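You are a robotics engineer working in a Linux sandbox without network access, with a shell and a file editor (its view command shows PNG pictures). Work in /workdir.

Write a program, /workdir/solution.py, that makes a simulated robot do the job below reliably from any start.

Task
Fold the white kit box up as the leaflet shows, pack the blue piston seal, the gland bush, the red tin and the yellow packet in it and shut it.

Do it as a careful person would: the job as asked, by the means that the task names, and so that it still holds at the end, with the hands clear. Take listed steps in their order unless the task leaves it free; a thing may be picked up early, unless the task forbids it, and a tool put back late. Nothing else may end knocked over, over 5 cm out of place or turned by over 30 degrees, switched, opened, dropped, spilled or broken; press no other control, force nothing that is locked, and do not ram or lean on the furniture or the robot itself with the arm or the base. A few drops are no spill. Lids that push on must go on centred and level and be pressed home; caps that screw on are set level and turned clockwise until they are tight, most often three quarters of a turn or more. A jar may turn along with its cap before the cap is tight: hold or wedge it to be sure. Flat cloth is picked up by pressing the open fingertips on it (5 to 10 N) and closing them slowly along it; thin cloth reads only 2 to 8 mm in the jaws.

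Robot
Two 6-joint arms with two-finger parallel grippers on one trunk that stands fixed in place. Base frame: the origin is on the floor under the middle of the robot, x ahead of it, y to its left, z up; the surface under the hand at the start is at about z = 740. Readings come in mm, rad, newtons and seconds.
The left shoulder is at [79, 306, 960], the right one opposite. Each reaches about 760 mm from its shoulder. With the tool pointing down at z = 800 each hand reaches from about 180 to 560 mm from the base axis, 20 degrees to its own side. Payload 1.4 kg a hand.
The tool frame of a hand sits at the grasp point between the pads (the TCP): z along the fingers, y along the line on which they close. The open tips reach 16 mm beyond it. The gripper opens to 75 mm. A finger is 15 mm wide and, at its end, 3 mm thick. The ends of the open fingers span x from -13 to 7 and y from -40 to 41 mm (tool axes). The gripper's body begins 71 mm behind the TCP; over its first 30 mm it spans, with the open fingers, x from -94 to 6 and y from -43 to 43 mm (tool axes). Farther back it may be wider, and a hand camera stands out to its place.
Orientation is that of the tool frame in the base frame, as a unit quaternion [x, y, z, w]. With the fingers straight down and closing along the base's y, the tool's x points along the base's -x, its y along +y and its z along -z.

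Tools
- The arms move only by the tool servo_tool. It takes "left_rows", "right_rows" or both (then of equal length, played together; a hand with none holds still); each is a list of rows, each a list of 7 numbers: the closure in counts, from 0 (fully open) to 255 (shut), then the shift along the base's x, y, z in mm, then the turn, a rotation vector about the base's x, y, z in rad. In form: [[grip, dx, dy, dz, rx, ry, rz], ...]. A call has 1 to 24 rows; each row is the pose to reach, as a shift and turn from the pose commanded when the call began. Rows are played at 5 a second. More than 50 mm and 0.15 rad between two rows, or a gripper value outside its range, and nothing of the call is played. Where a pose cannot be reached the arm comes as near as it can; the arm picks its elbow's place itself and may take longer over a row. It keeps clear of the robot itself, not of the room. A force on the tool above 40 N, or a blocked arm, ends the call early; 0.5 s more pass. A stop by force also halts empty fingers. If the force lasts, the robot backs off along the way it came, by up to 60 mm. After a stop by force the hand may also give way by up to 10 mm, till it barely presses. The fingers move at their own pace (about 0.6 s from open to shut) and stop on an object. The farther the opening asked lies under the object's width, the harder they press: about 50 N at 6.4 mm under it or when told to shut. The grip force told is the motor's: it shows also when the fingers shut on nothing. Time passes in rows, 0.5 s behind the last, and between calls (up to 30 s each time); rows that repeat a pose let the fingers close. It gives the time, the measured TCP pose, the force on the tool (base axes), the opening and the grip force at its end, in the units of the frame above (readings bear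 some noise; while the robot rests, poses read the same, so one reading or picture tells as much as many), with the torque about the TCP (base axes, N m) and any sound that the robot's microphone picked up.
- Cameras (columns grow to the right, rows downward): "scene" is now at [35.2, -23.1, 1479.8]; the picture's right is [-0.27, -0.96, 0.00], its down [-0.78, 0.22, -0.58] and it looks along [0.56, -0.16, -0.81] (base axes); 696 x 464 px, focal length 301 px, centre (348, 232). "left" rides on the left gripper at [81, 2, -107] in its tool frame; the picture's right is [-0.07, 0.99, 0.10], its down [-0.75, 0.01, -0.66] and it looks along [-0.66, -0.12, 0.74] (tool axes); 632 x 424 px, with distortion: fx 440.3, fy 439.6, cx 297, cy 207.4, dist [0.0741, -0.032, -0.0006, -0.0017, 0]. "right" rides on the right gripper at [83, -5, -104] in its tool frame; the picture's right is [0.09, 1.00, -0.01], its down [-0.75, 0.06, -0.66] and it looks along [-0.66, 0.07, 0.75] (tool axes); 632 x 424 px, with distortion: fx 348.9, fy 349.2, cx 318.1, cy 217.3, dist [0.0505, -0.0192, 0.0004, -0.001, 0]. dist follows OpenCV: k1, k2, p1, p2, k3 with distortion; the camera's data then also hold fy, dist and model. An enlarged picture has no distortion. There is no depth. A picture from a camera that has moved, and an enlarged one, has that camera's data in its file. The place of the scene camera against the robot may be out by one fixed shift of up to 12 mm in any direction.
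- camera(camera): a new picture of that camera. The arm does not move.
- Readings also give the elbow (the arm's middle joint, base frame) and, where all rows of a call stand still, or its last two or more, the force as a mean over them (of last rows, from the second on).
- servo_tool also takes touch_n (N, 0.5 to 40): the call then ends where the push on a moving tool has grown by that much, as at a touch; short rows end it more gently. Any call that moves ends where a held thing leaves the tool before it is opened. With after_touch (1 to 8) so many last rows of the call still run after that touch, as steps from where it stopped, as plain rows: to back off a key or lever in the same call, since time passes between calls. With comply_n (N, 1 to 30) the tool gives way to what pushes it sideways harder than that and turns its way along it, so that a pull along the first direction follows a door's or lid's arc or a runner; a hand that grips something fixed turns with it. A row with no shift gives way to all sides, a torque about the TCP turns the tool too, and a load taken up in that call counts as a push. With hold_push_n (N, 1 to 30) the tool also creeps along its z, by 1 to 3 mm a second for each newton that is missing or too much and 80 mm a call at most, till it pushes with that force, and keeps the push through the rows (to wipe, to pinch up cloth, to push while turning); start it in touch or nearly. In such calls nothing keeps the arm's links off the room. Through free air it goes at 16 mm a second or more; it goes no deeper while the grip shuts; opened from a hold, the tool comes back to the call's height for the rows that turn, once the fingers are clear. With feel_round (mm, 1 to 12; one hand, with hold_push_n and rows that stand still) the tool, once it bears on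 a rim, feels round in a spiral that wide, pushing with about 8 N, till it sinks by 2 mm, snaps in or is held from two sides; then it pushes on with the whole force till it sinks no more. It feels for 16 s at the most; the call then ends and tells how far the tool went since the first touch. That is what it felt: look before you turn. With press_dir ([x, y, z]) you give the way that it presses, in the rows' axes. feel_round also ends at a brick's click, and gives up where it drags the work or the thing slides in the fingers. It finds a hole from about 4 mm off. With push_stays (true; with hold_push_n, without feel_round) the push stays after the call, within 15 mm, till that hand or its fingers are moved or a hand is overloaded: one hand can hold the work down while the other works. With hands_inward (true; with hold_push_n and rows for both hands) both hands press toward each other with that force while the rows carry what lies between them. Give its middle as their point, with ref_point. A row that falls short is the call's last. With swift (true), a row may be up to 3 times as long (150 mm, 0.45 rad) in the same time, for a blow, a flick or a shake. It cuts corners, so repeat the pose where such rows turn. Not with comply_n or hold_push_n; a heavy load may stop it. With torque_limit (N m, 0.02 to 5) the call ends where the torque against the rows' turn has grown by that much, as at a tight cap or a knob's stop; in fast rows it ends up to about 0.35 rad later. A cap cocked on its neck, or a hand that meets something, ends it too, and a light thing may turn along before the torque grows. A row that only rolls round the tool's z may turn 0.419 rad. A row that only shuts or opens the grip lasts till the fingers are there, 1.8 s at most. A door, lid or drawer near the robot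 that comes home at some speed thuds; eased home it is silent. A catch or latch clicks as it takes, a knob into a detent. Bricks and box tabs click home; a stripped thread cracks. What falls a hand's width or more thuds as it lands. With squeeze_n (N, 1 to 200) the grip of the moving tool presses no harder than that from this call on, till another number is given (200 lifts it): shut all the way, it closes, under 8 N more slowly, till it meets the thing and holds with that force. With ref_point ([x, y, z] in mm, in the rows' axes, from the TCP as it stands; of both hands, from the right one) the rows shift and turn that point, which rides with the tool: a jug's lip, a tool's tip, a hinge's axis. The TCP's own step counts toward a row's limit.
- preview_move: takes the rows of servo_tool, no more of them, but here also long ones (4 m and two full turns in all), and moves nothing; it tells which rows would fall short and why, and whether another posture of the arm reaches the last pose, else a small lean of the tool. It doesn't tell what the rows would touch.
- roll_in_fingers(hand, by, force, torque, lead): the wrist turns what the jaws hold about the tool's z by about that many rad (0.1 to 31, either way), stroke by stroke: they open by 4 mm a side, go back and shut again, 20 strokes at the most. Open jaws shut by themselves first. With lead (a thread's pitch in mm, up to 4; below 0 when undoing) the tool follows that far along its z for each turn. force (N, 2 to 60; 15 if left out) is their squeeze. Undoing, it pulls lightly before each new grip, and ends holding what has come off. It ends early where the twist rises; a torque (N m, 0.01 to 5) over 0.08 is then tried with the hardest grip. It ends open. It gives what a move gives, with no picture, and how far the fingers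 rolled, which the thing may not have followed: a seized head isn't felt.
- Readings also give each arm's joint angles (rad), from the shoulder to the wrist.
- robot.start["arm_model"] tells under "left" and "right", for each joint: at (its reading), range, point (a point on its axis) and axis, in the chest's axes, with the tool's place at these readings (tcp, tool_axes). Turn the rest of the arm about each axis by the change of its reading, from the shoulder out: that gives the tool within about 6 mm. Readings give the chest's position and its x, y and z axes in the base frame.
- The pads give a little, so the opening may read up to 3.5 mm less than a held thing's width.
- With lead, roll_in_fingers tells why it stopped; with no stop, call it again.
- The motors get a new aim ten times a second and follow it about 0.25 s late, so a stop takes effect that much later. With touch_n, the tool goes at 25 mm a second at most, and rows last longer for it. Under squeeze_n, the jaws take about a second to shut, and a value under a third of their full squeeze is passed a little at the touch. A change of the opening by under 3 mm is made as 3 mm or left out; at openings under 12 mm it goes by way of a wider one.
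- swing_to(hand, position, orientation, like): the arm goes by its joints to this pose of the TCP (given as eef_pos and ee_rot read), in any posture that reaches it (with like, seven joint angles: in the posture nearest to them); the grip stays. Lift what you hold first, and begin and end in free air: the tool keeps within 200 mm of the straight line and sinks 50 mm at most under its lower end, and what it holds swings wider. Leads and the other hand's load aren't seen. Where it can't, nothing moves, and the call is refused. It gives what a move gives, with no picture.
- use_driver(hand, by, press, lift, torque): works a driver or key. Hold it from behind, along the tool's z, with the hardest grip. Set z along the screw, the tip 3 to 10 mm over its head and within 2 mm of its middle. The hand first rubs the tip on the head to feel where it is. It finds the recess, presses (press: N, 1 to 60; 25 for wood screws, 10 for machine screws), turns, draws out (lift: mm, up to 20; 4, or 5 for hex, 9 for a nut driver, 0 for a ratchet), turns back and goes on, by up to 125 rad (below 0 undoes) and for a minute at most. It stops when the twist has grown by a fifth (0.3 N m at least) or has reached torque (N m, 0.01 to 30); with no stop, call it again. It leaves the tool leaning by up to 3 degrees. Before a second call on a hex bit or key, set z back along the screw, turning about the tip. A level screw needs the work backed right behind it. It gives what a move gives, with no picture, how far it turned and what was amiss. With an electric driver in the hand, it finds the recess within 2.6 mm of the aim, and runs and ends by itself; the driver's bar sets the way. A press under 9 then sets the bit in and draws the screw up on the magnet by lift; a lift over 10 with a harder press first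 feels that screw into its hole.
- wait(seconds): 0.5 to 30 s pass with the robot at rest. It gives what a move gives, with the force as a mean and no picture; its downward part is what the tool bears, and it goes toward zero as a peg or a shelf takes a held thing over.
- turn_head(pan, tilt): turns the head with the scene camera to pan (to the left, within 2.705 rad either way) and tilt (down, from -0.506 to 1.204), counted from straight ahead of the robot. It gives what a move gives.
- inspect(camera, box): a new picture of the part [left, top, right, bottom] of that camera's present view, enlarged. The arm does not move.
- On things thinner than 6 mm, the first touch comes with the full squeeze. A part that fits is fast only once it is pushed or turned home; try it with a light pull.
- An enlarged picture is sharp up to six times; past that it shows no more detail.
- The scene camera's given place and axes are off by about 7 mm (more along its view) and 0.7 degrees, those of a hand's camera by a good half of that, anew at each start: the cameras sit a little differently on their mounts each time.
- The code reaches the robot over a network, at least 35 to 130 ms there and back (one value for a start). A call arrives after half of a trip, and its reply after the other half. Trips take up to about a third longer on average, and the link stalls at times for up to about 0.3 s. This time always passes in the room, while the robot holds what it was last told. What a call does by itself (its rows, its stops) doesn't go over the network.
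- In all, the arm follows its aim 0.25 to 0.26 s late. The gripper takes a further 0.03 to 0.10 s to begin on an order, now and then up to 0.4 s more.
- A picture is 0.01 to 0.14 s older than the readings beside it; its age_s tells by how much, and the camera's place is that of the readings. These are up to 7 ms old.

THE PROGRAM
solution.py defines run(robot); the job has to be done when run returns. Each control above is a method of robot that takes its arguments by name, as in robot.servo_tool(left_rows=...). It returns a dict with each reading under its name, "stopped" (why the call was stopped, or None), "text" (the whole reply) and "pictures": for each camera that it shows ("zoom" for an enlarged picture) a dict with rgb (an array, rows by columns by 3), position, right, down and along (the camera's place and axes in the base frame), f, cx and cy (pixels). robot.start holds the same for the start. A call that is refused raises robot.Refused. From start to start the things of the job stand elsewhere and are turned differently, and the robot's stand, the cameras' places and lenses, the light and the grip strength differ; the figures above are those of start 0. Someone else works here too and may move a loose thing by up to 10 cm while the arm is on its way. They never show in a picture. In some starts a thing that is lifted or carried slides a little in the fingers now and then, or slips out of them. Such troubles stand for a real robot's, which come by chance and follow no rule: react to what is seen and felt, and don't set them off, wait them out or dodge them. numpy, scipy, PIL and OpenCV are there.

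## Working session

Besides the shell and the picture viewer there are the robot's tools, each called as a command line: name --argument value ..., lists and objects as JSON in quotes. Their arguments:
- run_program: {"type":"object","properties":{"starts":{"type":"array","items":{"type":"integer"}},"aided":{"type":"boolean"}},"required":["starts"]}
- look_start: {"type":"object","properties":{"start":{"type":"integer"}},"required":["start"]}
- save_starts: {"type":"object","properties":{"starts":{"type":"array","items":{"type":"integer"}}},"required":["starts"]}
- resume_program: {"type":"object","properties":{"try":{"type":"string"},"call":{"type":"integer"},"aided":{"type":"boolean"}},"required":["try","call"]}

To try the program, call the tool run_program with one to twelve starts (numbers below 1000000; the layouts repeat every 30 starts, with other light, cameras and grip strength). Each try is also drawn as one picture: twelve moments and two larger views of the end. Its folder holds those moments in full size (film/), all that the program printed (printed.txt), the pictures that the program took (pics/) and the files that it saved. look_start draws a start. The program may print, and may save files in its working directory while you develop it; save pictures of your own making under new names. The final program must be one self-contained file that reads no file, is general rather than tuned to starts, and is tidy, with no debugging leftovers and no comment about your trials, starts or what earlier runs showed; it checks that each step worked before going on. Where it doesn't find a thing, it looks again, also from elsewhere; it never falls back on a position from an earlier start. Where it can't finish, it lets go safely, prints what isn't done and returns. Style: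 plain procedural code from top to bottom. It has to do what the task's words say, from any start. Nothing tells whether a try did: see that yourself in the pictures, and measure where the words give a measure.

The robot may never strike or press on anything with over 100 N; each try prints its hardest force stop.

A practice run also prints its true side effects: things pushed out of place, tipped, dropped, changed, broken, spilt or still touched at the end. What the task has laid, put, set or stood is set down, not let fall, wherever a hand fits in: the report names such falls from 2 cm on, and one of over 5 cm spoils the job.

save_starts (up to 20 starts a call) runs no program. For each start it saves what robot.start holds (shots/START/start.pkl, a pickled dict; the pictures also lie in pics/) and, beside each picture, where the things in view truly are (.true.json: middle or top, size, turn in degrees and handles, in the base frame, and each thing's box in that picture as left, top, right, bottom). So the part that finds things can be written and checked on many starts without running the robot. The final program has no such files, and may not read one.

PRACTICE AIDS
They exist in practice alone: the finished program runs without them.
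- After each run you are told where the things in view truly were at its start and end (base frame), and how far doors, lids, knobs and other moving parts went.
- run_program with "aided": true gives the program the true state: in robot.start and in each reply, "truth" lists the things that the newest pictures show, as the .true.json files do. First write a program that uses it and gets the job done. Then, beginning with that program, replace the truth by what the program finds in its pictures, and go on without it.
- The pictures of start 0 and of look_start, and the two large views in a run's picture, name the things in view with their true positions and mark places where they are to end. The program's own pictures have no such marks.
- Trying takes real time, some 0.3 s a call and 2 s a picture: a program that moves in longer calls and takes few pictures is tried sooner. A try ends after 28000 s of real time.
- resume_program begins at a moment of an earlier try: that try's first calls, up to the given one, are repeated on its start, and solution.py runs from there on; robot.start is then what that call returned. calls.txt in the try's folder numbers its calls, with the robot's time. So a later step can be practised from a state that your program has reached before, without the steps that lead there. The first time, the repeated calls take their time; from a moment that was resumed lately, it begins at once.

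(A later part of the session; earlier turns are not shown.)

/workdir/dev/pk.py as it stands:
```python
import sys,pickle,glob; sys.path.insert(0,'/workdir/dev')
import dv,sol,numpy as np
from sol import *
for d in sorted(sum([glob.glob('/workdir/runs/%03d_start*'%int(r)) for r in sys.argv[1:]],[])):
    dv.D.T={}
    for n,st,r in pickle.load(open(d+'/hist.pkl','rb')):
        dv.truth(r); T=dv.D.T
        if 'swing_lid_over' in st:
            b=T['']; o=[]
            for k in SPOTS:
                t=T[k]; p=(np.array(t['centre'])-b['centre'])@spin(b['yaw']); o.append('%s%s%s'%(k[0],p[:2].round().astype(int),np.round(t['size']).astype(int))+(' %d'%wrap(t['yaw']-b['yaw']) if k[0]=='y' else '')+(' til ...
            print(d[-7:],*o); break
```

run_program --starts '[61,62,64,65,67,68,70,71,72,75,79,85]' --aided true

```text
start 61: the program ran to its end; ended at 835 s after 890 calls; force stops 0; side effects: none; picture: runs/096_start61/film.png
truly, at the start (base frame, mm): white kit box middle [375.0, 127.0, 735.0], turned -125.0 degrees; blue piston seal middle [511.0, -131.0, 742.0], turned 153.0 degrees; white kit box inside top [376.0, 126.0, 737.0], turned -125.0 degrees; gland bush middle [295.0, -61.0, 743.0], turned 22.0 degrees; red tin middle [409.0, 330.0, 743.0], turned -101.0 degrees; yellow packet middle [342.0, 415.0, 743.0], turned -92.0 degrees; white kit box right side middle [312.0, 37.0, 735.0], turned to 0.0 degrees (shut 90.0, open 0.0); white kit box right back ear middle [391.0, -18.0, 735.0], turned to 0.0 degrees (shut 90.0, open 0.0); white kit box inner wall middle [254.0, 212.0, 735.0], turned to 0.0 degrees (shut 90.0, open 0.0); white kit box left front ear middle [356.0, 273.0, 735.0], turned to -0.0 degrees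 (shut 90.0, open 0.0); white kit box wall top middle [275.0, 197.0, 735.0], turned to -0.0 degrees (shut 90.0, open 0.0); white kit box front wall middle [296.0, 182.0, 735.0], turned to -0.0 degrees (shut 90.0, open 0.0); white kit box right front ear middle [231.0, 94.0, 735.0], turned to -0.0 degrees (shut 90.0, open 0.0); white kit box left side middle [438.0, 216.0, 735.0], turned to 0.0 degrees (shut 90.0, open 0.0); white kit box right lid wing middle [475.0, -64.0, 735.0], turned to 0.0 degrees (shut 90.0, open 0.0); white kit box back wall middle [454.0, 71.0, 735.0], turned to -0.0 degrees (shut 90.0, open 0.0)
truly, at the end (base frame, mm): white kit box middle [346.0, -32.0, 735.0], turned -88.0 degrees; white kit box inside top [348.0, -32.0, 737.0], turned -88.0 degrees
truly, parts that move: white kit box right side turns from 90 (shut) to 0 (open) degrees: 0 at the start, 0 to 160.8 on the way, 90 at the end; white kit box right back ear turns from 90 (shut) to 0 (open) degrees: 0 at the start, -78.1 to 172 on the way, 89.4 at the end; white kit box inner wall turns from 90 (shut) to 0 (open) degrees: 0 at the start, -4.8 to 110.1 on the way, 88.2 at the end; white kit box left front ear turns from 90 (shut) to 0 (open) degrees: -0 at the start, -78.9 to 172 on the way, 89.6 at the end; white kit box wall top turns from 90 (shut) to 0 (open) degrees: -0 at the start, -0 to 97.7 on the way, 90.9 at the end; white kit box front wall turns from 90 (shut) to 0 (open) degrees: -0 at the start, -0.1 to 90.6 on the way, 89.4 at the end; white kit box right front ear turns from 90 (shut) to 0 (open) degrees: -0 at the start, -78.2 to 172 on the way, 89.6 at the end; white kit box left side turns from 90 (shut) to 0 (open) degrees: 0 at the start, 0 to 161.2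 on the way, 91.4 at the end

start 62: the program ran to its end; ended at 844 s after 902 calls; force stops 0; side effects: none; picture: runs/096_start62/film.png
truly, at the start (base frame, mm): white kit box middle [435.0, 24.0, 741.0], turned -105.0 degrees; blue piston seal middle [628.0, -249.0, 748.0], turned -105.0 degrees; white kit box inside top [437.0, 23.0, 742.0], turned -105.0 degrees; gland bush middle [371.0, 238.0, 749.0], turned -74.0 degrees; yellow packet middle [407.0, -253.0, 748.0], turned -59.0 degrees; white kit box wall top middle [317.0, 56.0, 741.0], turned to -0.0 degrees (shut 90.0, open 0.0); white kit box inner wall middle [292.0, 62.0, 741.0], turned to 0.0 degrees (shut 90.0, open 0.0); white kit box front wall middle [342.0, 49.0, 741.0], turned to -0.0 degrees (shut 90.0, open 0.0); white kit box left front ear middle [368.0, 155.0, 741.0], turned to -0.0 degrees (shut 90.0, open 0.0); white kit box left side middle [464.0, 129.0, 741.0], turned to 0.0 degrees (shut 90.0, open 0.0); white kit box right front ear middle [311.0, -56.0, 741.0], turned to -0.0 degrees (shut 90.0, open 0.0); white kit box right side middle [406.0, -82.0, 741.0], turned to 0.0 degrees (shut 90.0, open 0.0); white kit box back wall middle [528.0, -2.0, 741.0], turned to -0.0 degrees (shut 90.0, open 0.0); white kit box left back ear middle [556.0, 104.0, 741.0], turned to 0.0 degrees (shut 90.0, open 0.0); white kit box right back ear middle [499.0, -107.0, 741.0], turned to 0.0 degrees (shut 90.0, open 0.0); white kit box lid middle [617.0, -26.0, 741.0], turned to 0.0 degrees (shut 90.0, open 0.0)
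truly, at the end (base frame, mm): white kit box middle [334.0, 8.0, 741.0], turned -90.0 degrees; white kit box inside top [336.0, 8.0, 742.0], turned -90.0 degrees
truly, parts that move: white kit box wall top turns from 90 (shut) to 0 (open) degrees: -0 at the start, -0.5 to 98.4 on the way, 89.4 at the end; white kit box inner wall turns from 90 (shut) to 0 (open) degrees: 0 at the start, -6.8 to 100.9 on the way, 90.8 at the end; white kit box front wall turns from 90 (shut) to 0 (open) degrees: -0 at the start, -0 to 90.6 on the way, 89.4 at the end; white kit box left front ear turns from 90 (shut) to 0 (open) degrees: -0 at the start, -77.9 to 172 on the way, 89.6 at the end; white kit box left side turns from 90 (shut) to 0 (open) degrees: 0 at the start, 0 to 160.7 on the way, 90.8 at the end; white kit box right front ear turns from 90 (shut) to 0 (open) degrees: -0 at the start, -78.2 to 172 on the way, 89.6 at the end; white kit box right side turns from 90 (shut) to 0 (open) degrees: 0 at the start, 0 to 160.8 on the way, 89.5 at the end; white kit box back wall turns from 90 (shut) to 0 (open) degrees: -0 at the start, -0.8 to 90.5 on the way, 87.3 at the end

start 64: the program ran to its end; ended at 986 s after 1097 calls; force stops 0; side effects: none; picture: runs/096_start64/film.png
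truly, at the start (base frame, mm): white kit box middle [497.0, 154.0, 745.0], turned 73.0 degrees; blue piston seal middle [431.0, -16.0, 753.0], turned -36.0 degrees; white kit box inside top [495.0, 155.0, 747.0], turned 73.0 degrees; gland bush middle [471.0, 398.0, 753.0], turned -109.0 degrees; red tin middle [373.0, 420.0, 753.0], turned 175.0 degrees; yellow packet middle [388.0, -164.0, 753.0], turned -157.0 degrees; white kit box right lid wing middle [344.0, 306.0, 745.0], turned to 0.0 degrees (shut 90.0, open 0.0); white kit box lid middle [317.0, 211.0, 745.0], turned to 0.0 degrees (shut 90.0, open 0.0); white kit box left lid wing middle [285.0, 117.0, 745.0], turned to 0.0 degrees (shut 90.0, open 0.0); white kit box left back ear middle [372.0, 79.0, 745.0], turned to 0.0 degrees (shut 90.0, open 0.0); white kit box lid flap middle [234.0, 237.0, 745.0], turned to 0.0 degrees (shut 90.0, open 0.0); white kit box right back ear middle [438.0, 287.0, 745.0], turned to 0.0 degrees (shut 90.0, open 0.0); white kit box back wall middle [404.0, 183.0, 745.0], turned to -0.0 degrees (shut 90.0, open 0.0); white kit box left side middle [464.0, 50.0, 745.0], turned to 0.0 degrees (shut 90.0, open 0.0); white kit box right side middle [529.0, 258.0, 745.0], turned to 0.0 degrees (shut 90.0, open 0.0); white kit box left front ear middle [559.0, 21.0, 745.0], turned to -0.0 degrees (shut 90.0, open 0.0)
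truly, at the end (base frame, mm): white kit box middle [340.0, 7.0, 745.0], turned -88.0 degrees; white kit box inside top [342.0, 7.0, 747.0], turned -88.0 degrees
truly, parts that move: white kit box right lid wing turns from 90 (shut) to 0 (open) degrees: 0 at the start, -0.8 to 172 on the way, 93.3 at the end; white kit box lid turns from 90 (shut) to 0 (open) degrees: 0 at the start, -1 to 95.4 on the way, 95.3 at the end; white kit box left lid wing turns from 90 (shut) to 0 (open) degrees: 0 at the start, 0 to 172 on the way, 92.4 at the end; white kit box left back ear turns from 90 (shut) to 0 (open) degrees: 0 at the start, -77.9 to 172 on the way, 89.4 at the end; white kit box lid flap turns from 90 (shut) to 0 (open) degrees: 0 at the start, -1.6 to 124.1 on the way, 84.3 at the end; white kit box right back ear turns from 90 (shut) to 0 (open) degrees: 0 at the start, -78.7 to 172 on the way, 89.4 at the end; white kit box back wall turns from 90 (shut) to 0 (open) degrees: -0 at the start, -0.8 to 90.5 on the way, 89.2 at the end; white kit box left side turns from 90 (shut) to 0 (open) degrees: 0 at the start, 0 to 160.8 on the way, 90.6 at the end

start 65: the program ran to its end; ended at 604 s after 685 calls; force stops 0; side effects: none; picture: runs/096_start65/film.png
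truly, at the start (base frame, mm): white kit box middle [364.0, -9.0, 742.0], turned -87.0 degrees; blue piston seal middle [398.0, -228.0, 748.0], turned -38.0 degrees; white kit box inside top [365.0, -9.0, 743.0], turned -87.0 degrees; gland bush middle [378.0, 236.0, 749.0], turned 70.0 degrees; red tin middle [339.0, -319.0, 749.0], turned -112.0 degrees; yellow packet middle [260.0, 240.0, 750.0], turned 56.0 degrees; white kit box right side middle [369.0, -118.0, 742.0], turned to 0.0 degrees (shut 90.0, open 0.0); white kit box right front ear middle [270.0, -122.0, 742.0], turned to -0.0 degrees (shut 90.0, open 0.0); white kit box left front ear middle [260.0, 96.0, 742.0], turned to -0.0 degrees (shut 90.0, open 0.0); white kit box left side middle [359.0, 100.0, 742.0], turned to 0.0 degrees (shut 90.0, open 0.0); white kit box right back ear middle [465.0, -113.0, 742.0], turned to 0.0 degrees (shut 90.0, open 0.0); white kit box left back ear middle [455.0, 104.0, 742.0], turned to 0.0 degrees (shut 90.0, open 0.0); white kit box front wall middle [267.0, -13.0, 742.0], turned to -0.0 degrees (shut 90.0, open 0.0); white kit box wall top middle [241.0, -14.0, 742.0], turned to -0.0 degrees (shut 90.0, open 0.0); white kit box inner wall middle [216.0, -15.0, 742.0], turned to 0.0 degrees (shut 90.0, open 0.0); white kit box back wall middle [460.0, -4.0, 742.0], turned to -0.0 degrees (shut 90.0, open 0.0)
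truly, at the end (base frame, mm): white kit box middle [441.0, 6.0, 742.0], turned -102.0 degrees; blue piston seal middle [398.0, -228.0, 748.0], turned -38.0 degrees; white kit box inside top [443.0, 6.0, 743.0], turned -102.0 degrees; gland bush middle [378.0, 236.0, 749.0], turned 70.0 degrees; red tin middle [339.0, -319.0, 749.0], turned -112.0 degrees; yellow packet middle [260.0, 240.0, 750.0], turned 56.0 degrees; leaflet middle [627.0, 431.0, 873.0], turned -72.0 degrees
truly, parts that move: white kit box right side turns from 90 (shut) to 0 (open) degrees: 0 at the start, 0 to 161.1 on the way, 90.2 at the end; white kit box right front ear turns from 90 (shut) to 0 (open) degrees: -0 at the start, -78.9 to 172 on the way, 87.5 at the end; white kit box left front ear turns from 90 (shut) to 0 (open) degrees: -0 at the start, -78.9 to 172 on the way, 56.3 at the end; white kit box left side turns from 90 (shut) to 0 (open) degrees: 0 at the start, 0 to 161.2 on the way, 79.7 at the end; white kit box right back ear turns from 90 (shut) to 0 (open) degrees: 0 at the start, -78.9 to 172 on the way, 89.2 at the end; white kit box left back ear turns from 90 (shut) to 0 (open) degrees: 0 at the start, -78.9 to 172 on the way, 88.9 at the end; white kit box front wall turns from 90 (shut) to 0 (open) degrees: -0 at the start, -0.1 to 90.6 on the way, 12.7 at the end; white kit box wall top turns from 90 (shut) to 0 (open) degrees: -0 at the start, -0.3 to 97.5 on the way, 43.2 at the end

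start 67: the program ran to its end; ended at 874 s after 926 calls; force stops 0; side effects: none; picture: runs/096_start67/film.png
truly, at the start (base frame, mm): white kit box middle [395.0, 98.0, 736.0], turned -67.0 degrees; blue piston seal middle [467.0, 349.0, 743.0], turned -120.0 degrees; white kit box inside top [396.0, 99.0, 738.0], turned -67.0 degrees; gland bush middle [522.0, -118.0, 744.0], turned 108.0 degrees; red tin middle [441.0, -296.0, 744.0], turned -18.0 degrees; yellow packet middle [288.0, 335.0, 743.0], turned -64.0 degrees; white kit box left side middle [352.0, 199.0, 736.0], turned to 0.0 degrees (shut 90.0, open 0.0); white kit box left front ear middle [261.0, 160.0, 736.0], turned to -0.0 degrees (shut 90.0, open 0.0); white kit box left back ear middle [441.0, 236.0, 736.0], turned to 0.0 degrees (shut 90.0, open 0.0); white kit box front wall middle [305.0, 61.0, 736.0], turned to -0.0 degrees (shut 90.0, open 0.0); white kit box back wall middle [484.0, 135.0, 736.0], turned to -0.0 degrees (shut 90.0, open 0.0); white kit box wall top middle [282.0, 51.0, 736.0], turned to -0.0 degrees (shut 90.0, open 0.0); white kit box inner wall middle [258.0, 41.0, 736.0], turned to 0.0 degrees (shut 90.0, open 0.0); white kit box left lid wing middle [533.0, 263.0, 736.0], turned to 0.0 degrees (shut 90.0, open 0.0); white kit box right side middle [437.0, -3.0, 736.0], turned to 0.0 degrees (shut 90.0, open 0.0); white kit box lid middle [568.0, 171.0, 736.0], turned to 0.0 degrees (shut 90.0, open 0.0)
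truly, at the end (base frame, mm): white kit box middle [334.0, 2.0, 736.0], turned -92.0 degrees; white kit box inside top [335.0, 2.0, 738.0], turned -92.0 degrees
truly, parts that move: white kit box left side turns from 90 (shut) to 0 (open) degrees: 0 at the start, 0 to 160.7 on the way, 91.1 at the end; white kit box left front ear turns from 90 (shut) to 0 (open) degrees: -0 at the start, -77.6 to 172 on the way, 89.6 at the end; white kit box left back ear turns from 90 (shut) to 0 (open) degrees: 0 at the start, -77.6 to 172 on the way, 89.4 at the end; white kit box front wall turns from 90 (shut) to 0 (open) degrees: -0 at the start, -0 to 90.6 on the way, 89.4 at the end; white kit box back wall turns from 90 (shut) to 0 (open) degrees: -0 at the start, -0.9 to 90.5 on the way, 89.2 at the end; white kit box wall top turns from 90 (shut) to 0 (open) degrees: -0 at the start, -0 to 97.8 on the way, 89.9 at the end; white kit box inner wall turns from 90 (shut) to 0 (open) degrees: 0 at the start, -4.1 to 99.5 on the way, 89.2 at the end; white kit box left lid wing turns from 90 (shut) to 0 (open) degrees: 0 at the start, 0 to 172 on the way, 92.9 at the end

start 68: the program ran to its end; ended at 839 s after 865 calls; force stops 0; side effects: none; picture: runs/096_start68/film.png
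truly, at the start (base frame, mm): white kit box middle [431.0, -131.0, 741.0], turned -125.0 degrees; blue piston seal middle [392.0, -398.0, 748.0], turned -106.0 degrees; white kit box inside top [432.0, -132.0, 743.0], turned -125.0 degrees; gland bush middle [601.0, 164.0, 749.0], turned -126.0 degrees; red tin middle [261.0, -395.0, 748.0], turned -157.0 degrees; yellow packet middle [437.0, 134.0, 749.0], turned 112.0 degrees; white kit box right side middle [368.0, -220.0, 741.0], turned to 0.0 degrees (shut 90.0, open 0.0); white kit box right front ear middle [287.0, -162.0, 741.0], turned to -0.0 degrees (shut 90.0, open 0.0); white kit box right back ear middle [446.0, -275.0, 741.0], turned to 0.0 degrees (shut 90.0, open 0.0); white kit box front wall middle [352.0, -75.0, 741.0], turned to -0.0 degrees (shut 90.0, open 0.0); white kit box wall top middle [331.0, -60.0, 741.0], turned to -0.0 degrees (shut 90.0, open 0.0); white kit box inner wall middle [310.0, -45.0, 741.0], turned to 0.0 degrees (shut 90.0, open 0.0); white kit box back wall middle [510.0, -186.0, 741.0], turned to -0.0 degrees (shut 90.0, open 0.0); white kit box right lid wing middle [530.0, -322.0, 741.0], turned to 0.0 degrees (shut 90.0, open 0.0); white kit box lid middle [585.0, -239.0, 741.0], turned to 0.0 degrees (shut 90.0, open 0.0); white kit box left side middle [494.0, -41.0, 741.0], turned to 0.0 degrees (shut 90.0, open 0.0)
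truly, at the end (base frame, mm): white kit box middle [333.0, -53.0, 741.0], turned -87.0 degrees; white kit box inside top [335.0, -53.0, 743.0], turned -87.0 degrees
truly, parts that move: white kit box right side turns from 90 (shut) to 0 (open) degrees: 0 at the start, 0 to 161.2 on the way, 90 at the end; white kit box right front ear turns from 90 (shut) to 0 (open) degrees: -0 at the start, -78.9 to 172 on the way, 89.6 at the end; white kit box right back ear turns from 90 (shut) to 0 (open) degrees: 0 at the start, -78.9 to 172 on the way, 89.4 at the end; white kit box front wall turns from 90 (shut) to 0 (open) degrees: -0 at the start, -0 to 89.9 on the way, 89.4 at the end; white kit box wall top turns from 90 (shut) to 0 (open) degrees: -0 at the start, -0.4 to 97.9 on the way, 84.8 at the end; white kit box inner wall turns from 90 (shut) to 0 (open) degrees: 0 at the start, -7.9 to 108.3 on the way, 94.3 at the end; white kit box back wall turns from 90 (shut) to 0 (open) degrees: -0 at the start, -1.1 to 90.5 on the way, 87.7 at the end; white kit box right lid wing turns from 90 (shut) to 0 (open) degrees: 0 at the start, 0 to 172 on the way, 93.3 at the end

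start 70: the program ran to its end; ended at 750 s after 837 calls; force stops 0; side effects: none; picture: runs/096_start70/film.png
truly, at the start (base frame, mm): white kit box middle [329.0, 61.0, 735.0], turned -87.0 degrees; blue piston seal middle [423.0, 333.0, 743.0], turned 120.0 degrees; white kit box inside top [331.0, 61.0, 736.0], turned -87.0 degrees; gland bush middle [264.0, 235.0, 742.0], turned 155.0 degrees; red tin middle [439.0, -266.0, 743.0], turned 148.0 degrees; yellow packet middle [643.0, -187.0, 743.0], turned -12.0 degrees; white kit box right side middle [335.0, -48.0, 735.0], turned to 0.0 degrees (shut 90.0, open 0.0); white kit box right front ear middle [236.0, -53.0, 735.0], turned to -0.0 degrees (shut 90.0, open 0.0); white kit box right back ear middle [431.0, -42.0, 735.0], turned to 0.0 degrees (shut 90.0, open 0.0); white kit box front wall middle [232.0, 56.0, 735.0], turned to -0.0 degrees (shut 90.0, open 0.0); white kit box back wall middle [426.0, 67.0, 735.0], turned to -0.0 degrees (shut 90.0, open 0.0); white kit box wall top middle [206.0, 55.0, 735.0], turned to -0.0 degrees (shut 90.0, open 0.0); white kit box left side middle [323.0, 170.0, 735.0], turned to 0.0 degrees (shut 90.0, open 0.0); white kit box inner wall middle [181.0, 53.0, 735.0], turned to -0.0 degrees (shut 90.0, open 0.0); white kit box left back ear middle [419.0, 175.0, 735.0], turned to 0.0 degrees (shut 90.0, open 0.0); white kit box right lid wing middle [525.0, -27.0, 735.0], turned to 0.0 degrees (shut 90.0, open 0.0)
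truly, at the end (base frame, mm): white kit box middle [341.0, 12.0, 735.0], turned -92.0 degrees; white kit box inside top [343.0, 12.0, 736.0], turned -92.0 degrees
truly, parts that move: white kit box right side turns from 90 (shut) to 0 (open) degrees: 0 at the start, 0 to 160.8 on the way, 90 at the end; white kit box right front ear turns from 90 (shut) to 0 (open) degrees: -0 at the start, -78 to 172 on the way, 89.6 at the end; white kit box right back ear turns from 90 (shut) to 0 (open) degrees: 0 at the start, -78 to 172 on the way, 89.4 at the end; white kit box front wall turns from 90 (shut) to 0 (open) degrees: -0 at the start, -0 to 90.6 on the way, 89.3 at the end; white kit box back wall turns from 90 (shut) to 0 (open) degrees: -0 at the start, -1.1 to 90.5 on the way, 87.5 at the end; white kit box wall top turns from 90 (shut) to 0 (open) degrees: -0 at the start, -0 to 97.8 on the way, 87.2 at the end; white kit box left side turns from 90 (shut) to 0 (open) degrees: 0 at the start, 0 to 160.5 on the way, 90.9 at the end; white kit box inner wall turns from 90 (shut) to 0 (open) degrees: -0 at the start, -5 to 109.7 on the way, 91.9 at the end

start 71: the program ran to its end; ended at 806 s after 892 calls; force stops 0; side effects: none; picture: runs/096_start71/film.png
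truly, at the start (base frame, mm): white kit box middle [448.0, -66.0, 750.0], turned -123.0 degrees; blue piston seal middle [576.0, 135.0, 756.0], turned -129.0 degrees; white kit box inside top [449.0, -67.0, 752.0], turned -123.0 degrees; gland bush middle [542.0, 288.0, 758.0], turned 174.0 degrees; red tin middle [295.0, -173.0, 758.0], turned -42.0 degrees; yellow packet middle [344.0, -364.0, 757.0], turned -32.0 degrees; white kit box right side middle [389.0, -158.0, 750.0], turned to 0.0 degrees (shut 90.0, open 0.0); white kit box inner wall middle [323.0, 13.0, 750.0], turned to 0.0 degrees (shut 90.0, open 0.0); white kit box right front ear middle [306.0, -105.0, 750.0], turned to -0.0 degrees (shut 90.0, open 0.0); white kit box left front ear middle [423.0, 79.0, 750.0], turned to -0.0 degrees (shut 90.0, open 0.0); white kit box wall top middle [345.0, 0.0, 750.0], turned to -0.0 degrees (shut 90.0, open 0.0); white kit box right back ear middle [470.0, -210.0, 750.0], turned to 0.0 degrees (shut 90.0, open 0.0); white kit box front wall middle [366.0, -14.0, 750.0], turned to -0.0 degrees (shut 90.0, open 0.0); white kit box back wall middle [529.0, -118.0, 750.0], turned to -0.0 degrees (shut 90.0, open 0.0); white kit box left side middle [507.0, 26.0, 750.0], turned to 0.0 degrees (shut 90.0, open 0.0); white kit box right lid wing middle [556.0, -253.0, 750.0], turned to 0.0 degrees (shut 90.0, open 0.0)
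truly, at the end (base frame, mm): white kit box middle [337.0, -52.0, 750.0], turned -89.0 degrees; white kit box inside top [338.0, -52.0, 752.0], turned -89.0 degrees
truly, parts that move: white kit box right side turns from 90 (shut) to 0 (open) degrees: 0 at the start, 0 to 161 on the way, 89.9 at the end; white kit box inner wall turns from 90 (shut) to 0 (open) degrees: 0 at the start, -7.5 to 108.9 on the way, 94.3 at the end; white kit box right front ear turns from 90 (shut) to 0 (open) degrees: -0 at the start, -78.7 to 172 on the way, 89.6 at the end; white kit box left front ear turns from 90 (shut) to 0 (open) degrees: -0 at the start, -78.9 to 172 on the way, 89.6 at the end; white kit box wall top turns from 90 (shut) to 0 (open) degrees: -0 at the start, -0 to 97.7 on the way, 84.8 at the end; white kit box right back ear turns from 90 (shut) to 0 (open) degrees: 0 at the start, -78.7 to 172 on the way, 89.4 at the end; white kit box front wall turns from 90 (shut) to 0 (open) degrees: -0 at the start, -0 to 90.6 on the way, 89.4 at the end; white kit box back wall turns from 90 (shut) to 0 (open) degrees: -0 at the start, -1 to 90.5 on the way, 88.3 at the end

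start 72: the program ran to its end; ended at 993 s after 1118 calls; force stops 0; side effects: none; picture: runs/096_start72/film.png
truly, at the start (base frame, mm): white kit box middle [499.0, -54.0, 737.0], turned -133.0 degrees; blue piston seal middle [356.0, 259.0, 744.0], turned 32.0 degrees; white kit box inside top [500.0, -56.0, 738.0], turned -133.0 degrees; gland bush middle [395.0, -311.0, 744.0], turned 101.0 degrees; red tin middle [392.0, -195.0, 744.0], turned -14.0 degrees; yellow packet middle [583.0, 235.0, 744.0], turned -151.0 degrees; white kit box right front ear middle [352.0, -67.0, 737.0], turned to -0.0 degrees (shut 90.0, open 0.0); white kit box right side middle [424.0, -135.0, 737.0], turned to 0.0 degrees (shut 90.0, open 0.0); white kit box right back ear middle [495.0, -200.0, 737.0], turned to 0.0 degrees (shut 90.0, open 0.0); white kit box front wall middle [428.0, 11.0, 737.0], turned to -0.0 degrees (shut 90.0, open 0.0); white kit box wall top middle [409.0, 29.0, 737.0], turned to -0.0 degrees (shut 90.0, open 0.0); white kit box inner wall middle [390.0, 46.0, 737.0], turned to 0.0 degrees (shut 90.0, open 0.0); white kit box back wall middle [570.0, -120.0, 737.0], turned to -0.0 degrees (shut 90.0, open 0.0); white kit box right lid wing middle [572.0, -257.0, 737.0], turned to 0.0 degrees (shut 90.0, open 0.0); white kit box left front ear middle [500.0, 93.0, 737.0], turned to -0.0 degrees (shut 90.0, open 0.0); white kit box left side middle [573.0, 26.0, 737.0], turned to 0.0 degrees (shut 90.0, open 0.0)
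truly, at the end (base frame, mm): white kit box middle [341.0, 7.0, 737.0], turned -88.0 degrees; white kit box inside top [343.0, 7.0, 738.0], turned -88.0 degrees
truly, parts that move: white kit box right front ear turns from 90 (shut) to 0 (open) degrees: -0 at the start, -78.2 to 172 on the way, 89.6 at the end; white kit box right side turns from 90 (shut) to 0 (open) degrees: 0 at the start, 0 to 160.8 on the way, 90.1 at the end; white kit box right back ear turns from 90 (shut) to 0 (open) degrees: 0 at the start, -78.2 to 172 on the way, 89.4 at the end; white kit box front wall turns from 90 (shut) to 0 (open) degrees: -0 at the start, -0 to 90.6 on the way, 89.4 at the end; white kit box wall top turns from 90 (shut) to 0 (open) degrees: -0 at the start, -0 to 97.7 on the way, 85.5 at the end; white kit box inner wall turns from 90 (shut) to 0 (open) degrees: 0 at the start, -3.8 to 109.2 on the way, 93.6 at the end; white kit box back wall turns from 90 (shut) to 0 (open) degrees: -0 at the start, -0.7 to 90.5 on the way, 89.3 at the end; white kit box right lid wing turns from 90 (shut) to 0 (open) degrees: 0 at the start, -0.9 to 172 on the way, 92.7 at the end

start 75: the program ran to its end; ended at 895 s after 956 calls; force stops 0; side effects: none; picture: runs/096_start75/film.png
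truly, at the start (base frame, mm): white kit box middle [458.0, -31.0, 745.0], turned -83.0 degrees; blue piston seal middle [506.0, -234.0, 752.0], turned -96.0 degrees; white kit box inside top [460.0, -31.0, 747.0], turned -83.0 degrees; gland bush middle [306.0, -209.0, 753.0], turned 132.0 degrees; red tin middle [461.0, 220.0, 753.0], turned 10.0 degrees; yellow packet middle [341.0, 167.0, 752.0], turned 103.0 degrees; white kit box right front ear middle [372.0, -151.0, 745.0], turned to -0.0 degrees (shut 90.0, open 0.0); white kit box left front ear middle [346.0, 65.0, 745.0], turned to -0.0 degrees (shut 90.0, open 0.0); white kit box right side middle [471.0, -139.0, 745.0], turned to 0.0 degrees (shut 90.0, open 0.0); white kit box wall top middle [336.0, -46.0, 745.0], turned to -0.0 degrees (shut 90.0, open 0.0); white kit box front wall middle [362.0, -43.0, 745.0], turned to -0.0 degrees (shut 90.0, open 0.0); white kit box inner wall middle [311.0, -49.0, 745.0], turned to 0.0 degrees (shut 90.0, open 0.0); white kit box left side middle [445.0, 77.0, 745.0], turned to 0.0 degrees (shut 90.0, open 0.0); white kit box left back ear middle [540.0, 89.0, 745.0], turned to 0.0 degrees (shut 90.0, open 0.0); white kit box right back ear middle [566.0, -128.0, 745.0], turned to 0.0 degrees (shut 90.0, open 0.0); white kit box back wall middle [554.0, -19.0, 745.0], turned to -0.0 degrees (shut 90.0, open 0.0)
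truly, at the end (base frame, mm): white kit box middle [323.0, -13.0, 745.0], turned -87.0 degrees; white kit box inside top [325.0, -13.0, 747.0], turned -87.0 degrees
truly, parts that move: white kit box right front ear turns from 90 (shut) to 0 (open) degrees: -0 at the start, -78.9 to 172 on the way, 89.6 at the end; white kit box left front ear turns from 90 (shut) to 0 (open) degrees: -0 at the start, -78.7 to 172 on the way, 89.6 at the end; white kit box right side turns from 90 (shut) to 0 (open) degrees: 0 at the start, 0 to 161 on the way, 90 at the end; white kit box wall top turns from 90 (shut) to 0 (open) degrees: -0 at the start, -0 to 98.3 on the way, 86.1 at the end; white kit box front wall turns from 90 (shut) to 0 (open) degrees: -0 at the start, -0 to 90.6 on the way, 89.4 at the end; white kit box inner wall turns from 90 (shut) to 0 (open) degrees: 0 at the start, -8.1 to 109.6 on the way, 93 at the end; white kit box left side turns from 90 (shut) to 0 (open) degrees: 0 at the start, 0 to 161 on the way, 91.4 at the end; white kit box left back ear turns from 90 (shut) to 0 (open) degrees: 0 at the start, -78.6 to 172 on the way, 89.5 at the end

start 79: the program ran to its end; ended at 860 s after 881 calls; force stops 0; side effects: none; picture: runs/096_start79/film.png
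truly, at the start (base frame, mm): white kit box middle [507.0, -129.0, 746.0], turned -120.0 degrees; blue piston seal middle [487.0, 108.0, 752.0], turned -118.0 degrees; white kit box inside top [508.0, -130.0, 747.0], turned -120.0 degrees; gland bush middle [387.0, 191.0, 753.0], turned 19.0 degrees; red tin middle [445.0, -426.0, 753.0], turned 14.0 degrees; yellow packet middle [306.0, -287.0, 753.0], turned 54.0 degrees; white kit box inner wall middle [379.0, -54.0, 746.0], turned to 0.0 degrees (shut 90.0, open 0.0); white kit box wall top middle [401.0, -67.0, 746.0], turned to -0.0 degrees (shut 90.0, open 0.0); white kit box right front ear middle [366.0, -173.0, 746.0], turned to -0.0 degrees (shut 90.0, open 0.0); white kit box right side middle [452.0, -223.0, 746.0], turned to 0.0 degrees (shut 90.0, open 0.0); white kit box front wall middle [423.0, -80.0, 746.0], turned to -0.0 degrees (shut 90.0, open 0.0); white kit box left front ear middle [476.0, 15.0, 746.0], turned to -0.0 degrees (shut 90.0, open 0.0); white kit box right back ear middle [535.0, -272.0, 746.0], turned to 0.0 degrees (shut 90.0, open 0.0); white kit box left side middle [562.0, -35.0, 746.0], turned to 0.0 degrees (shut 90.0, open 0.0); white kit box back wall middle [590.0, -178.0, 746.0], turned to -0.0 degrees (shut 90.0, open 0.0); white kit box right lid wing middle [622.0, -311.0, 746.0], turned to 0.0 degrees (shut 90.0, open 0.0)
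truly, at the end (base frame, mm): white kit box middle [318.0, -71.0, 746.0], turned -86.0 degrees; white kit box inside top [319.0, -71.0, 747.0], turned -86.0 degrees; white kit box right side middle [324.0, -158.0, 768.0], turned to 90.0 degrees (shut 90.0, open 0.0); white kit box right lid wing middle [328.0, -152.0, 770.0], turned to 93.2 degrees (shut 90.0, open 0.0)
truly, parts that move: white kit box inner wall turns from 90 (shut) to 0 (open) degrees: 0 at the start, -7.9 to 109.3 on the way, 94.2 at the end; white kit box wall top turns from 90 (shut) to 0 (open) degrees: -0 at the start, -0 to 97.9 on the way, 84.8 at the end; white kit box right front ear turns from 90 (shut) to 0 (open) degrees: -0 at the start, -78.4 to 172 on the way, 89.6 at the end; white kit box right side turns from 90 (shut) to 0 (open) degrees: 0 at the start, 0 to 160.9 on the way, 90 at the end; white kit box front wall turns from 90 (shut) to 0 (open) degrees: -0 at the start, -0 to 90.6 on the way, 89.4 at the end; white kit box left front ear turns from 90 (shut) to 0 (open) degrees: -0 at the start, -78.9 to 172 on the way, 89.6 at the end; white kit box right back ear turns from 90 (shut) to 0 (open) degrees: 0 at the start, -78.3 to 172 on the way, 89.4 at the end; white kit box left side turns from 90 (shut) to 0 (open) degrees: 0 at the start, 0 to 161.4 on the way, 91.6 at the end

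start 85: the program ran to its end; ended at 777 s after 868 calls; force stops 1, the hardest at 40 N; side effects: none; picture: runs/096_start85/film.png
truly, at the start (base frame, mm): white kit box middle [433.0, -24.0, 734.0], turned -99.0 degrees; blue piston seal middle [372.0, 281.0, 741.0], turned -113.0 degrees; white kit box inside top [434.0, -25.0, 735.0], turned -99.0 degrees; gland bush middle [211.0, -367.0, 741.0], turned -80.0 degrees; red tin middle [239.0, 223.0, 741.0], turned 117.0 degrees; yellow packet middle [290.0, -177.0, 741.0], turned -10.0 degrees; white kit box right side middle [416.0, -132.0, 734.0], turned to 0.0 degrees (shut 90.0, open 0.0); white kit box right front ear middle [318.0, -117.0, 734.0], turned to -0.0 degrees (shut 90.0, open 0.0); white kit box right back ear middle [511.0, -147.0, 734.0], turned to 0.0 degrees (shut 90.0, open 0.0); white kit box left front ear middle [351.0, 98.0, 734.0], turned to -0.0 degrees (shut 90.0, open 0.0); white kit box front wall middle [337.0, -10.0, 734.0], turned to -0.0 degrees (shut 90.0, open 0.0); white kit box inner wall middle [286.0, -2.0, 734.0], turned to 0.0 degrees (shut 90.0, open 0.0); white kit box wall top middle [311.0, -6.0, 734.0], turned to -0.0 degrees (shut 90.0, open 0.0); white kit box left side middle [449.0, 83.0, 734.0], turned to 0.0 degrees (shut 90.0, open 0.0); white kit box back wall middle [528.0, -39.0, 734.0], turned to -0.0 degrees (shut 90.0, open 0.0); white kit box right lid wing middle [607.0, -151.0, 734.0], turned to 0.0 degrees (shut 90.0, open 0.0)
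truly, at the end (base frame, mm): white kit box middle [337.0, -20.0, 734.0], turned -87.0 degrees; white kit box inside top [338.0, -19.0, 735.0], turned -87.0 degrees
truly, parts that move: white kit box right side turns from 90 (shut) to 0 (open) degrees: 0 at the start, 0 to 161 on the way, 90.2 at the end; white kit box right front ear turns from 90 (shut) to 0 (open) degrees: -0 at the start, -78.7 to 172 on the way, 89.6 at the end; white kit box right back ear turns from 90 (shut) to 0 (open) degrees: 0 at the start, -78.7 to 172 on the way, 89.4 at the end; white kit box left front ear turns from 90 (shut) to 0 (open) degrees: -0 at the start, -78.7 to 172 on the way, 89.6 at the end; white kit box front wall turns from 90 (shut) to 0 (open) degrees: -0 at the start, -0 to 90.6 on the way, 89.4 at the end; white kit box inner wall turns from 90 (shut) to 0 (open) degrees: 0 at the start, -5.6 to 108.8 on the way, 94.2 at the end; white kit box wall top turns from 90 (shut) to 0 (open) degrees: -0 at the start, -0 to 98.1 on the way, 84.8 at the end; white kit box left side turns from 90 (shut) to 0 (open) degrees: 0 at the start, 0 to 161 on the way, 91.3 at the end
```

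```bash
cd /workdir && cp dev/sol.py solution.py; python3 dev/lg.py 96 | tr -d '\n' | sed 's/==/\n==/g; s/  PRINT The box is folded, packed and shut. ;/ OK/g; s/\^[0-9]*; [0-9]*:[LR][0-9]*; //g'; echo; python3 dev/pk.py 96 | sed 's/\]\[[0-9 ]*\]/]/g'
```

```text
== start61 place [430 0 -96]; g53; g37; D; T; T; D; 255:L91 LF-39 LB-40; ^6; 413:F0 T20; 431:F13 T24 I0/8; 443:F41 T24; clickclick; 582:LW94; 621:RW96; g53; g37; g42; g42; 883 shut_lid t824 [346 -32 -88 0] T91 I88 B90 Lid95 Fl84;  OK 890 end real1161 t835 [346 -32 -88 0]
== start62 place [452 0 -96];   20 unsteady 1 0.53 ; D; T; D; ^4; 343:F1 T0; ^7; 371:F1 T15; ^16; 387:F4 T21; 405:F42 T22; clickclick; 467 raise_lid t426 [349 6 -90 0] B84 Lid9 RW3; 547:LW93; 588:RW94;   PRINT carry_in: the blue piston seal is not in the jaws ; g48; g38; g42; g42; 895 shut_lid t833 [334 8 -90 0] RB93 T89 I91 B87 Lid94 Fl85;  OK 902 end real1173 t844 [334 8 -90 0]
== start64 place [430 0 -96]; g48;   PRINT advance_blank: the gland bush is not in the jaws ; g36; g45; g52; D; T; D; T; D; T; T; T; D; D; ^6; 619:F0 T22; 637:F41 T24; clickclick; 779:LW93; 818:RW94; g52; g36; g48; g45; 1090 shut_lid t975 [340 7 -88 0] B89 Lid95 Fl84;  OK 1097 end real1307 t986 [340 7 -88 0]
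== start65 place [430 0 -96]; T; D; ^5; 330:F1 T0; ^8; 358:F1 T22; 376:F30 T25; latch_front:; 418:F50 T53 I39; 441 roll_front t377 [443 0 -103 0] LF37 F0 T48 I38; 469:L89/82 LF92/62 F13 T28/48 I53/38; 472:LF91/62; 492 roll_front t424 [443 2 -103 0] L85; 518:LF90/60 F13 T23/49 I58/37 0.52; 521:I57/37; 541 roll_front t468 [442 3 -103 0] L80 LF30 T44 I35; 569:LF90/57 F40/13 T67/44 I110/35 0.55; 572:LF90/58 F38/13 I111/35; 592 roll_front t515 [442 5 -102 0] L85 LF36 T42 I32; 620:LF90/57 F13 T33/42 I32; 623:LF90/58; 643 roll_front t563 [441 6 -102 0] L80 LF30 T43 I35; 671:LF89/56 F40/13 T67/43 I111/35;   PRINT Gave up because the front wall's tabs do not click home.  ; 685 end real886 t604 [441 6 -102 0] LF56 F13
== start67 place [430 0 -96];   PRINT advance_blank: the gland bush is not in the jaws ; g39; D; T; T; D; T; D; 373:R91 RF-40 RB-40; ^8; 460:F0 T26; 478:F41 T26; clickclick; 616:LW93; 655:RW93; g51; g39; g46; g40; 919 shut_lid t862 [334 2 -92 0] T90 I89 B89 Lid95 Fl84;  OK 926 end real1199 t874 [334 2 -92 0]
== start68 place [420 -100 -99]; g43; T; T; D; 283:R92 RF-40 RB-40; ^5; 364:F1 T0; ^7; 386:F5 T38 I6; 389:I6; 401:F42 T33; clickclick; 539:LW94; 578:RW94; g51; g37; g42; g44; 858 shut_lid t827 [333 -53 -87 0] B88 Lid95 Fl84;  OK 865 end real1176 t839 [333 -53 -87 0]
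== start70 place [430 0 -96];   20 unsteady 1 0.93 ; g41; T; D; ^4; 372:F0 T32/25 I6; 375:I6; 390:F41 T25; clickclick; 529:LW93; 570:RW94; g50; g38; g46; g40; 830 shut_lid t739 [341 12 -92 0] I92 B88 Lid95 Fl84;  OK 837 end real1066 t750 [341 12 -92 0]
== start71 place [430 -100 -102];   PRINT advance_blank: the red tin is not in the jaws ; g41; g52; T; D; ^5; 429:F0 T27; 444:F42 T27; clickclick; 586:LW94; 627:RW96; g52; g35; g41; g39; 885 shut_lid t795 [337 -52 -89 0] B88 Lid95 Fl84;  OK 892 end real1129 t806 [337 -52 -89 0]
== start72 place [452 0 -96];   19 unsteady -1 0.93 ; g35; g44; T; g44; g35; T; g35; D; D; T; D; ^6; 577:F1 T12; ^19; 593:F5 T17; 608:F42 T28/17; clickclick; 756:LW94; 797:RW93; g46; g35; g44; g40; g40; 1111 shut_lid t982 [341 7 -88 0] B89 Lid94 Fl86;  OK 1118 end real1319 t993 [341 7 -88 0]
== start75 place [430 -10 -96]; g51; g36; g44; T; D; ^8; 434:F0 T14; ^15; 450:F2 T20; 468:F42 T23; clickclick; 614:LW95; 653:RW94;   PRINT carry_in: the blue piston seal is not in the jaws ; g51; g36; g43; g43; 949 shut_lid t884 [323 -13 -87 0] B89 Lid95 Fl85;  OK 956 end real1210 t895 [323 -13 -87 0]
== start79 place [420 -130 -102]; g44; g51; T; D; 237:L92 LF-41 LB-41; ^7; 397:F1 T16; ^15; 411:F2 T21; 429:F42 T25; clickclick; 569:LW97; 608:RW94; g51; g37; g46; g44; 874 shut_lid t848 [318 -71 -86 0] B88 Lid95 Fl84;  OK 881 end real1193 t860 [318 -71 -86 0]
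== start85 place [420 -40 -99]; g44; D; ^9; 352:F1 T21; 370:F42 T30/22; clickclick;   STOP 504 stopped in row 3 (left hand): the force on the tool passed its limit at 40 N  ; fold_wing:; 516:LW92; 551:RW93; g50; g40; g40; g45; g44; 861 shut_lid t766 [337 -20 -87 0] B90 Lid95 Fl84;  OK 868 end real1105 t777 [337 -20 -87 0]
start61 b[36 32] g[-34  37] r[ 34 -20] y[-39 -15] -93
start62 b[39 32] g[-38  41] r[ 34 -19] y[-36 -12] 91 tilt4
start64 b[37 31] g[-33  41] r[ 36 -25] y[-35 -13] -90
start67 b[33 34] g[-32  35] r[ 37 -19] y[-38 -19] 89
start68 b[37 30] g[-34  36] r[ 37 -24] y[-36 -13] -91 tilt4
start70 b[32 31] g[-36  36] r[ 39 -26] y[-37 -19] 91
start71 b[32 34] g[-34  43] r[ 36 -18] y[-35 -14] 90
start72 b[33 38] g[-33  37] r[ 34 -17] y[-38 -13] -90 tilt4
start75 b[36 34] g[-33  37] r[ 38 -20] y[-38 -15] -90 tilt4
start79 b[38 30] g[-32  40] r[ 38 -23] y[-37 -17] 90
start85 b[34 34] g[-33  33] r[ 33 -27] y[-36 -20] 90 tilt4
```

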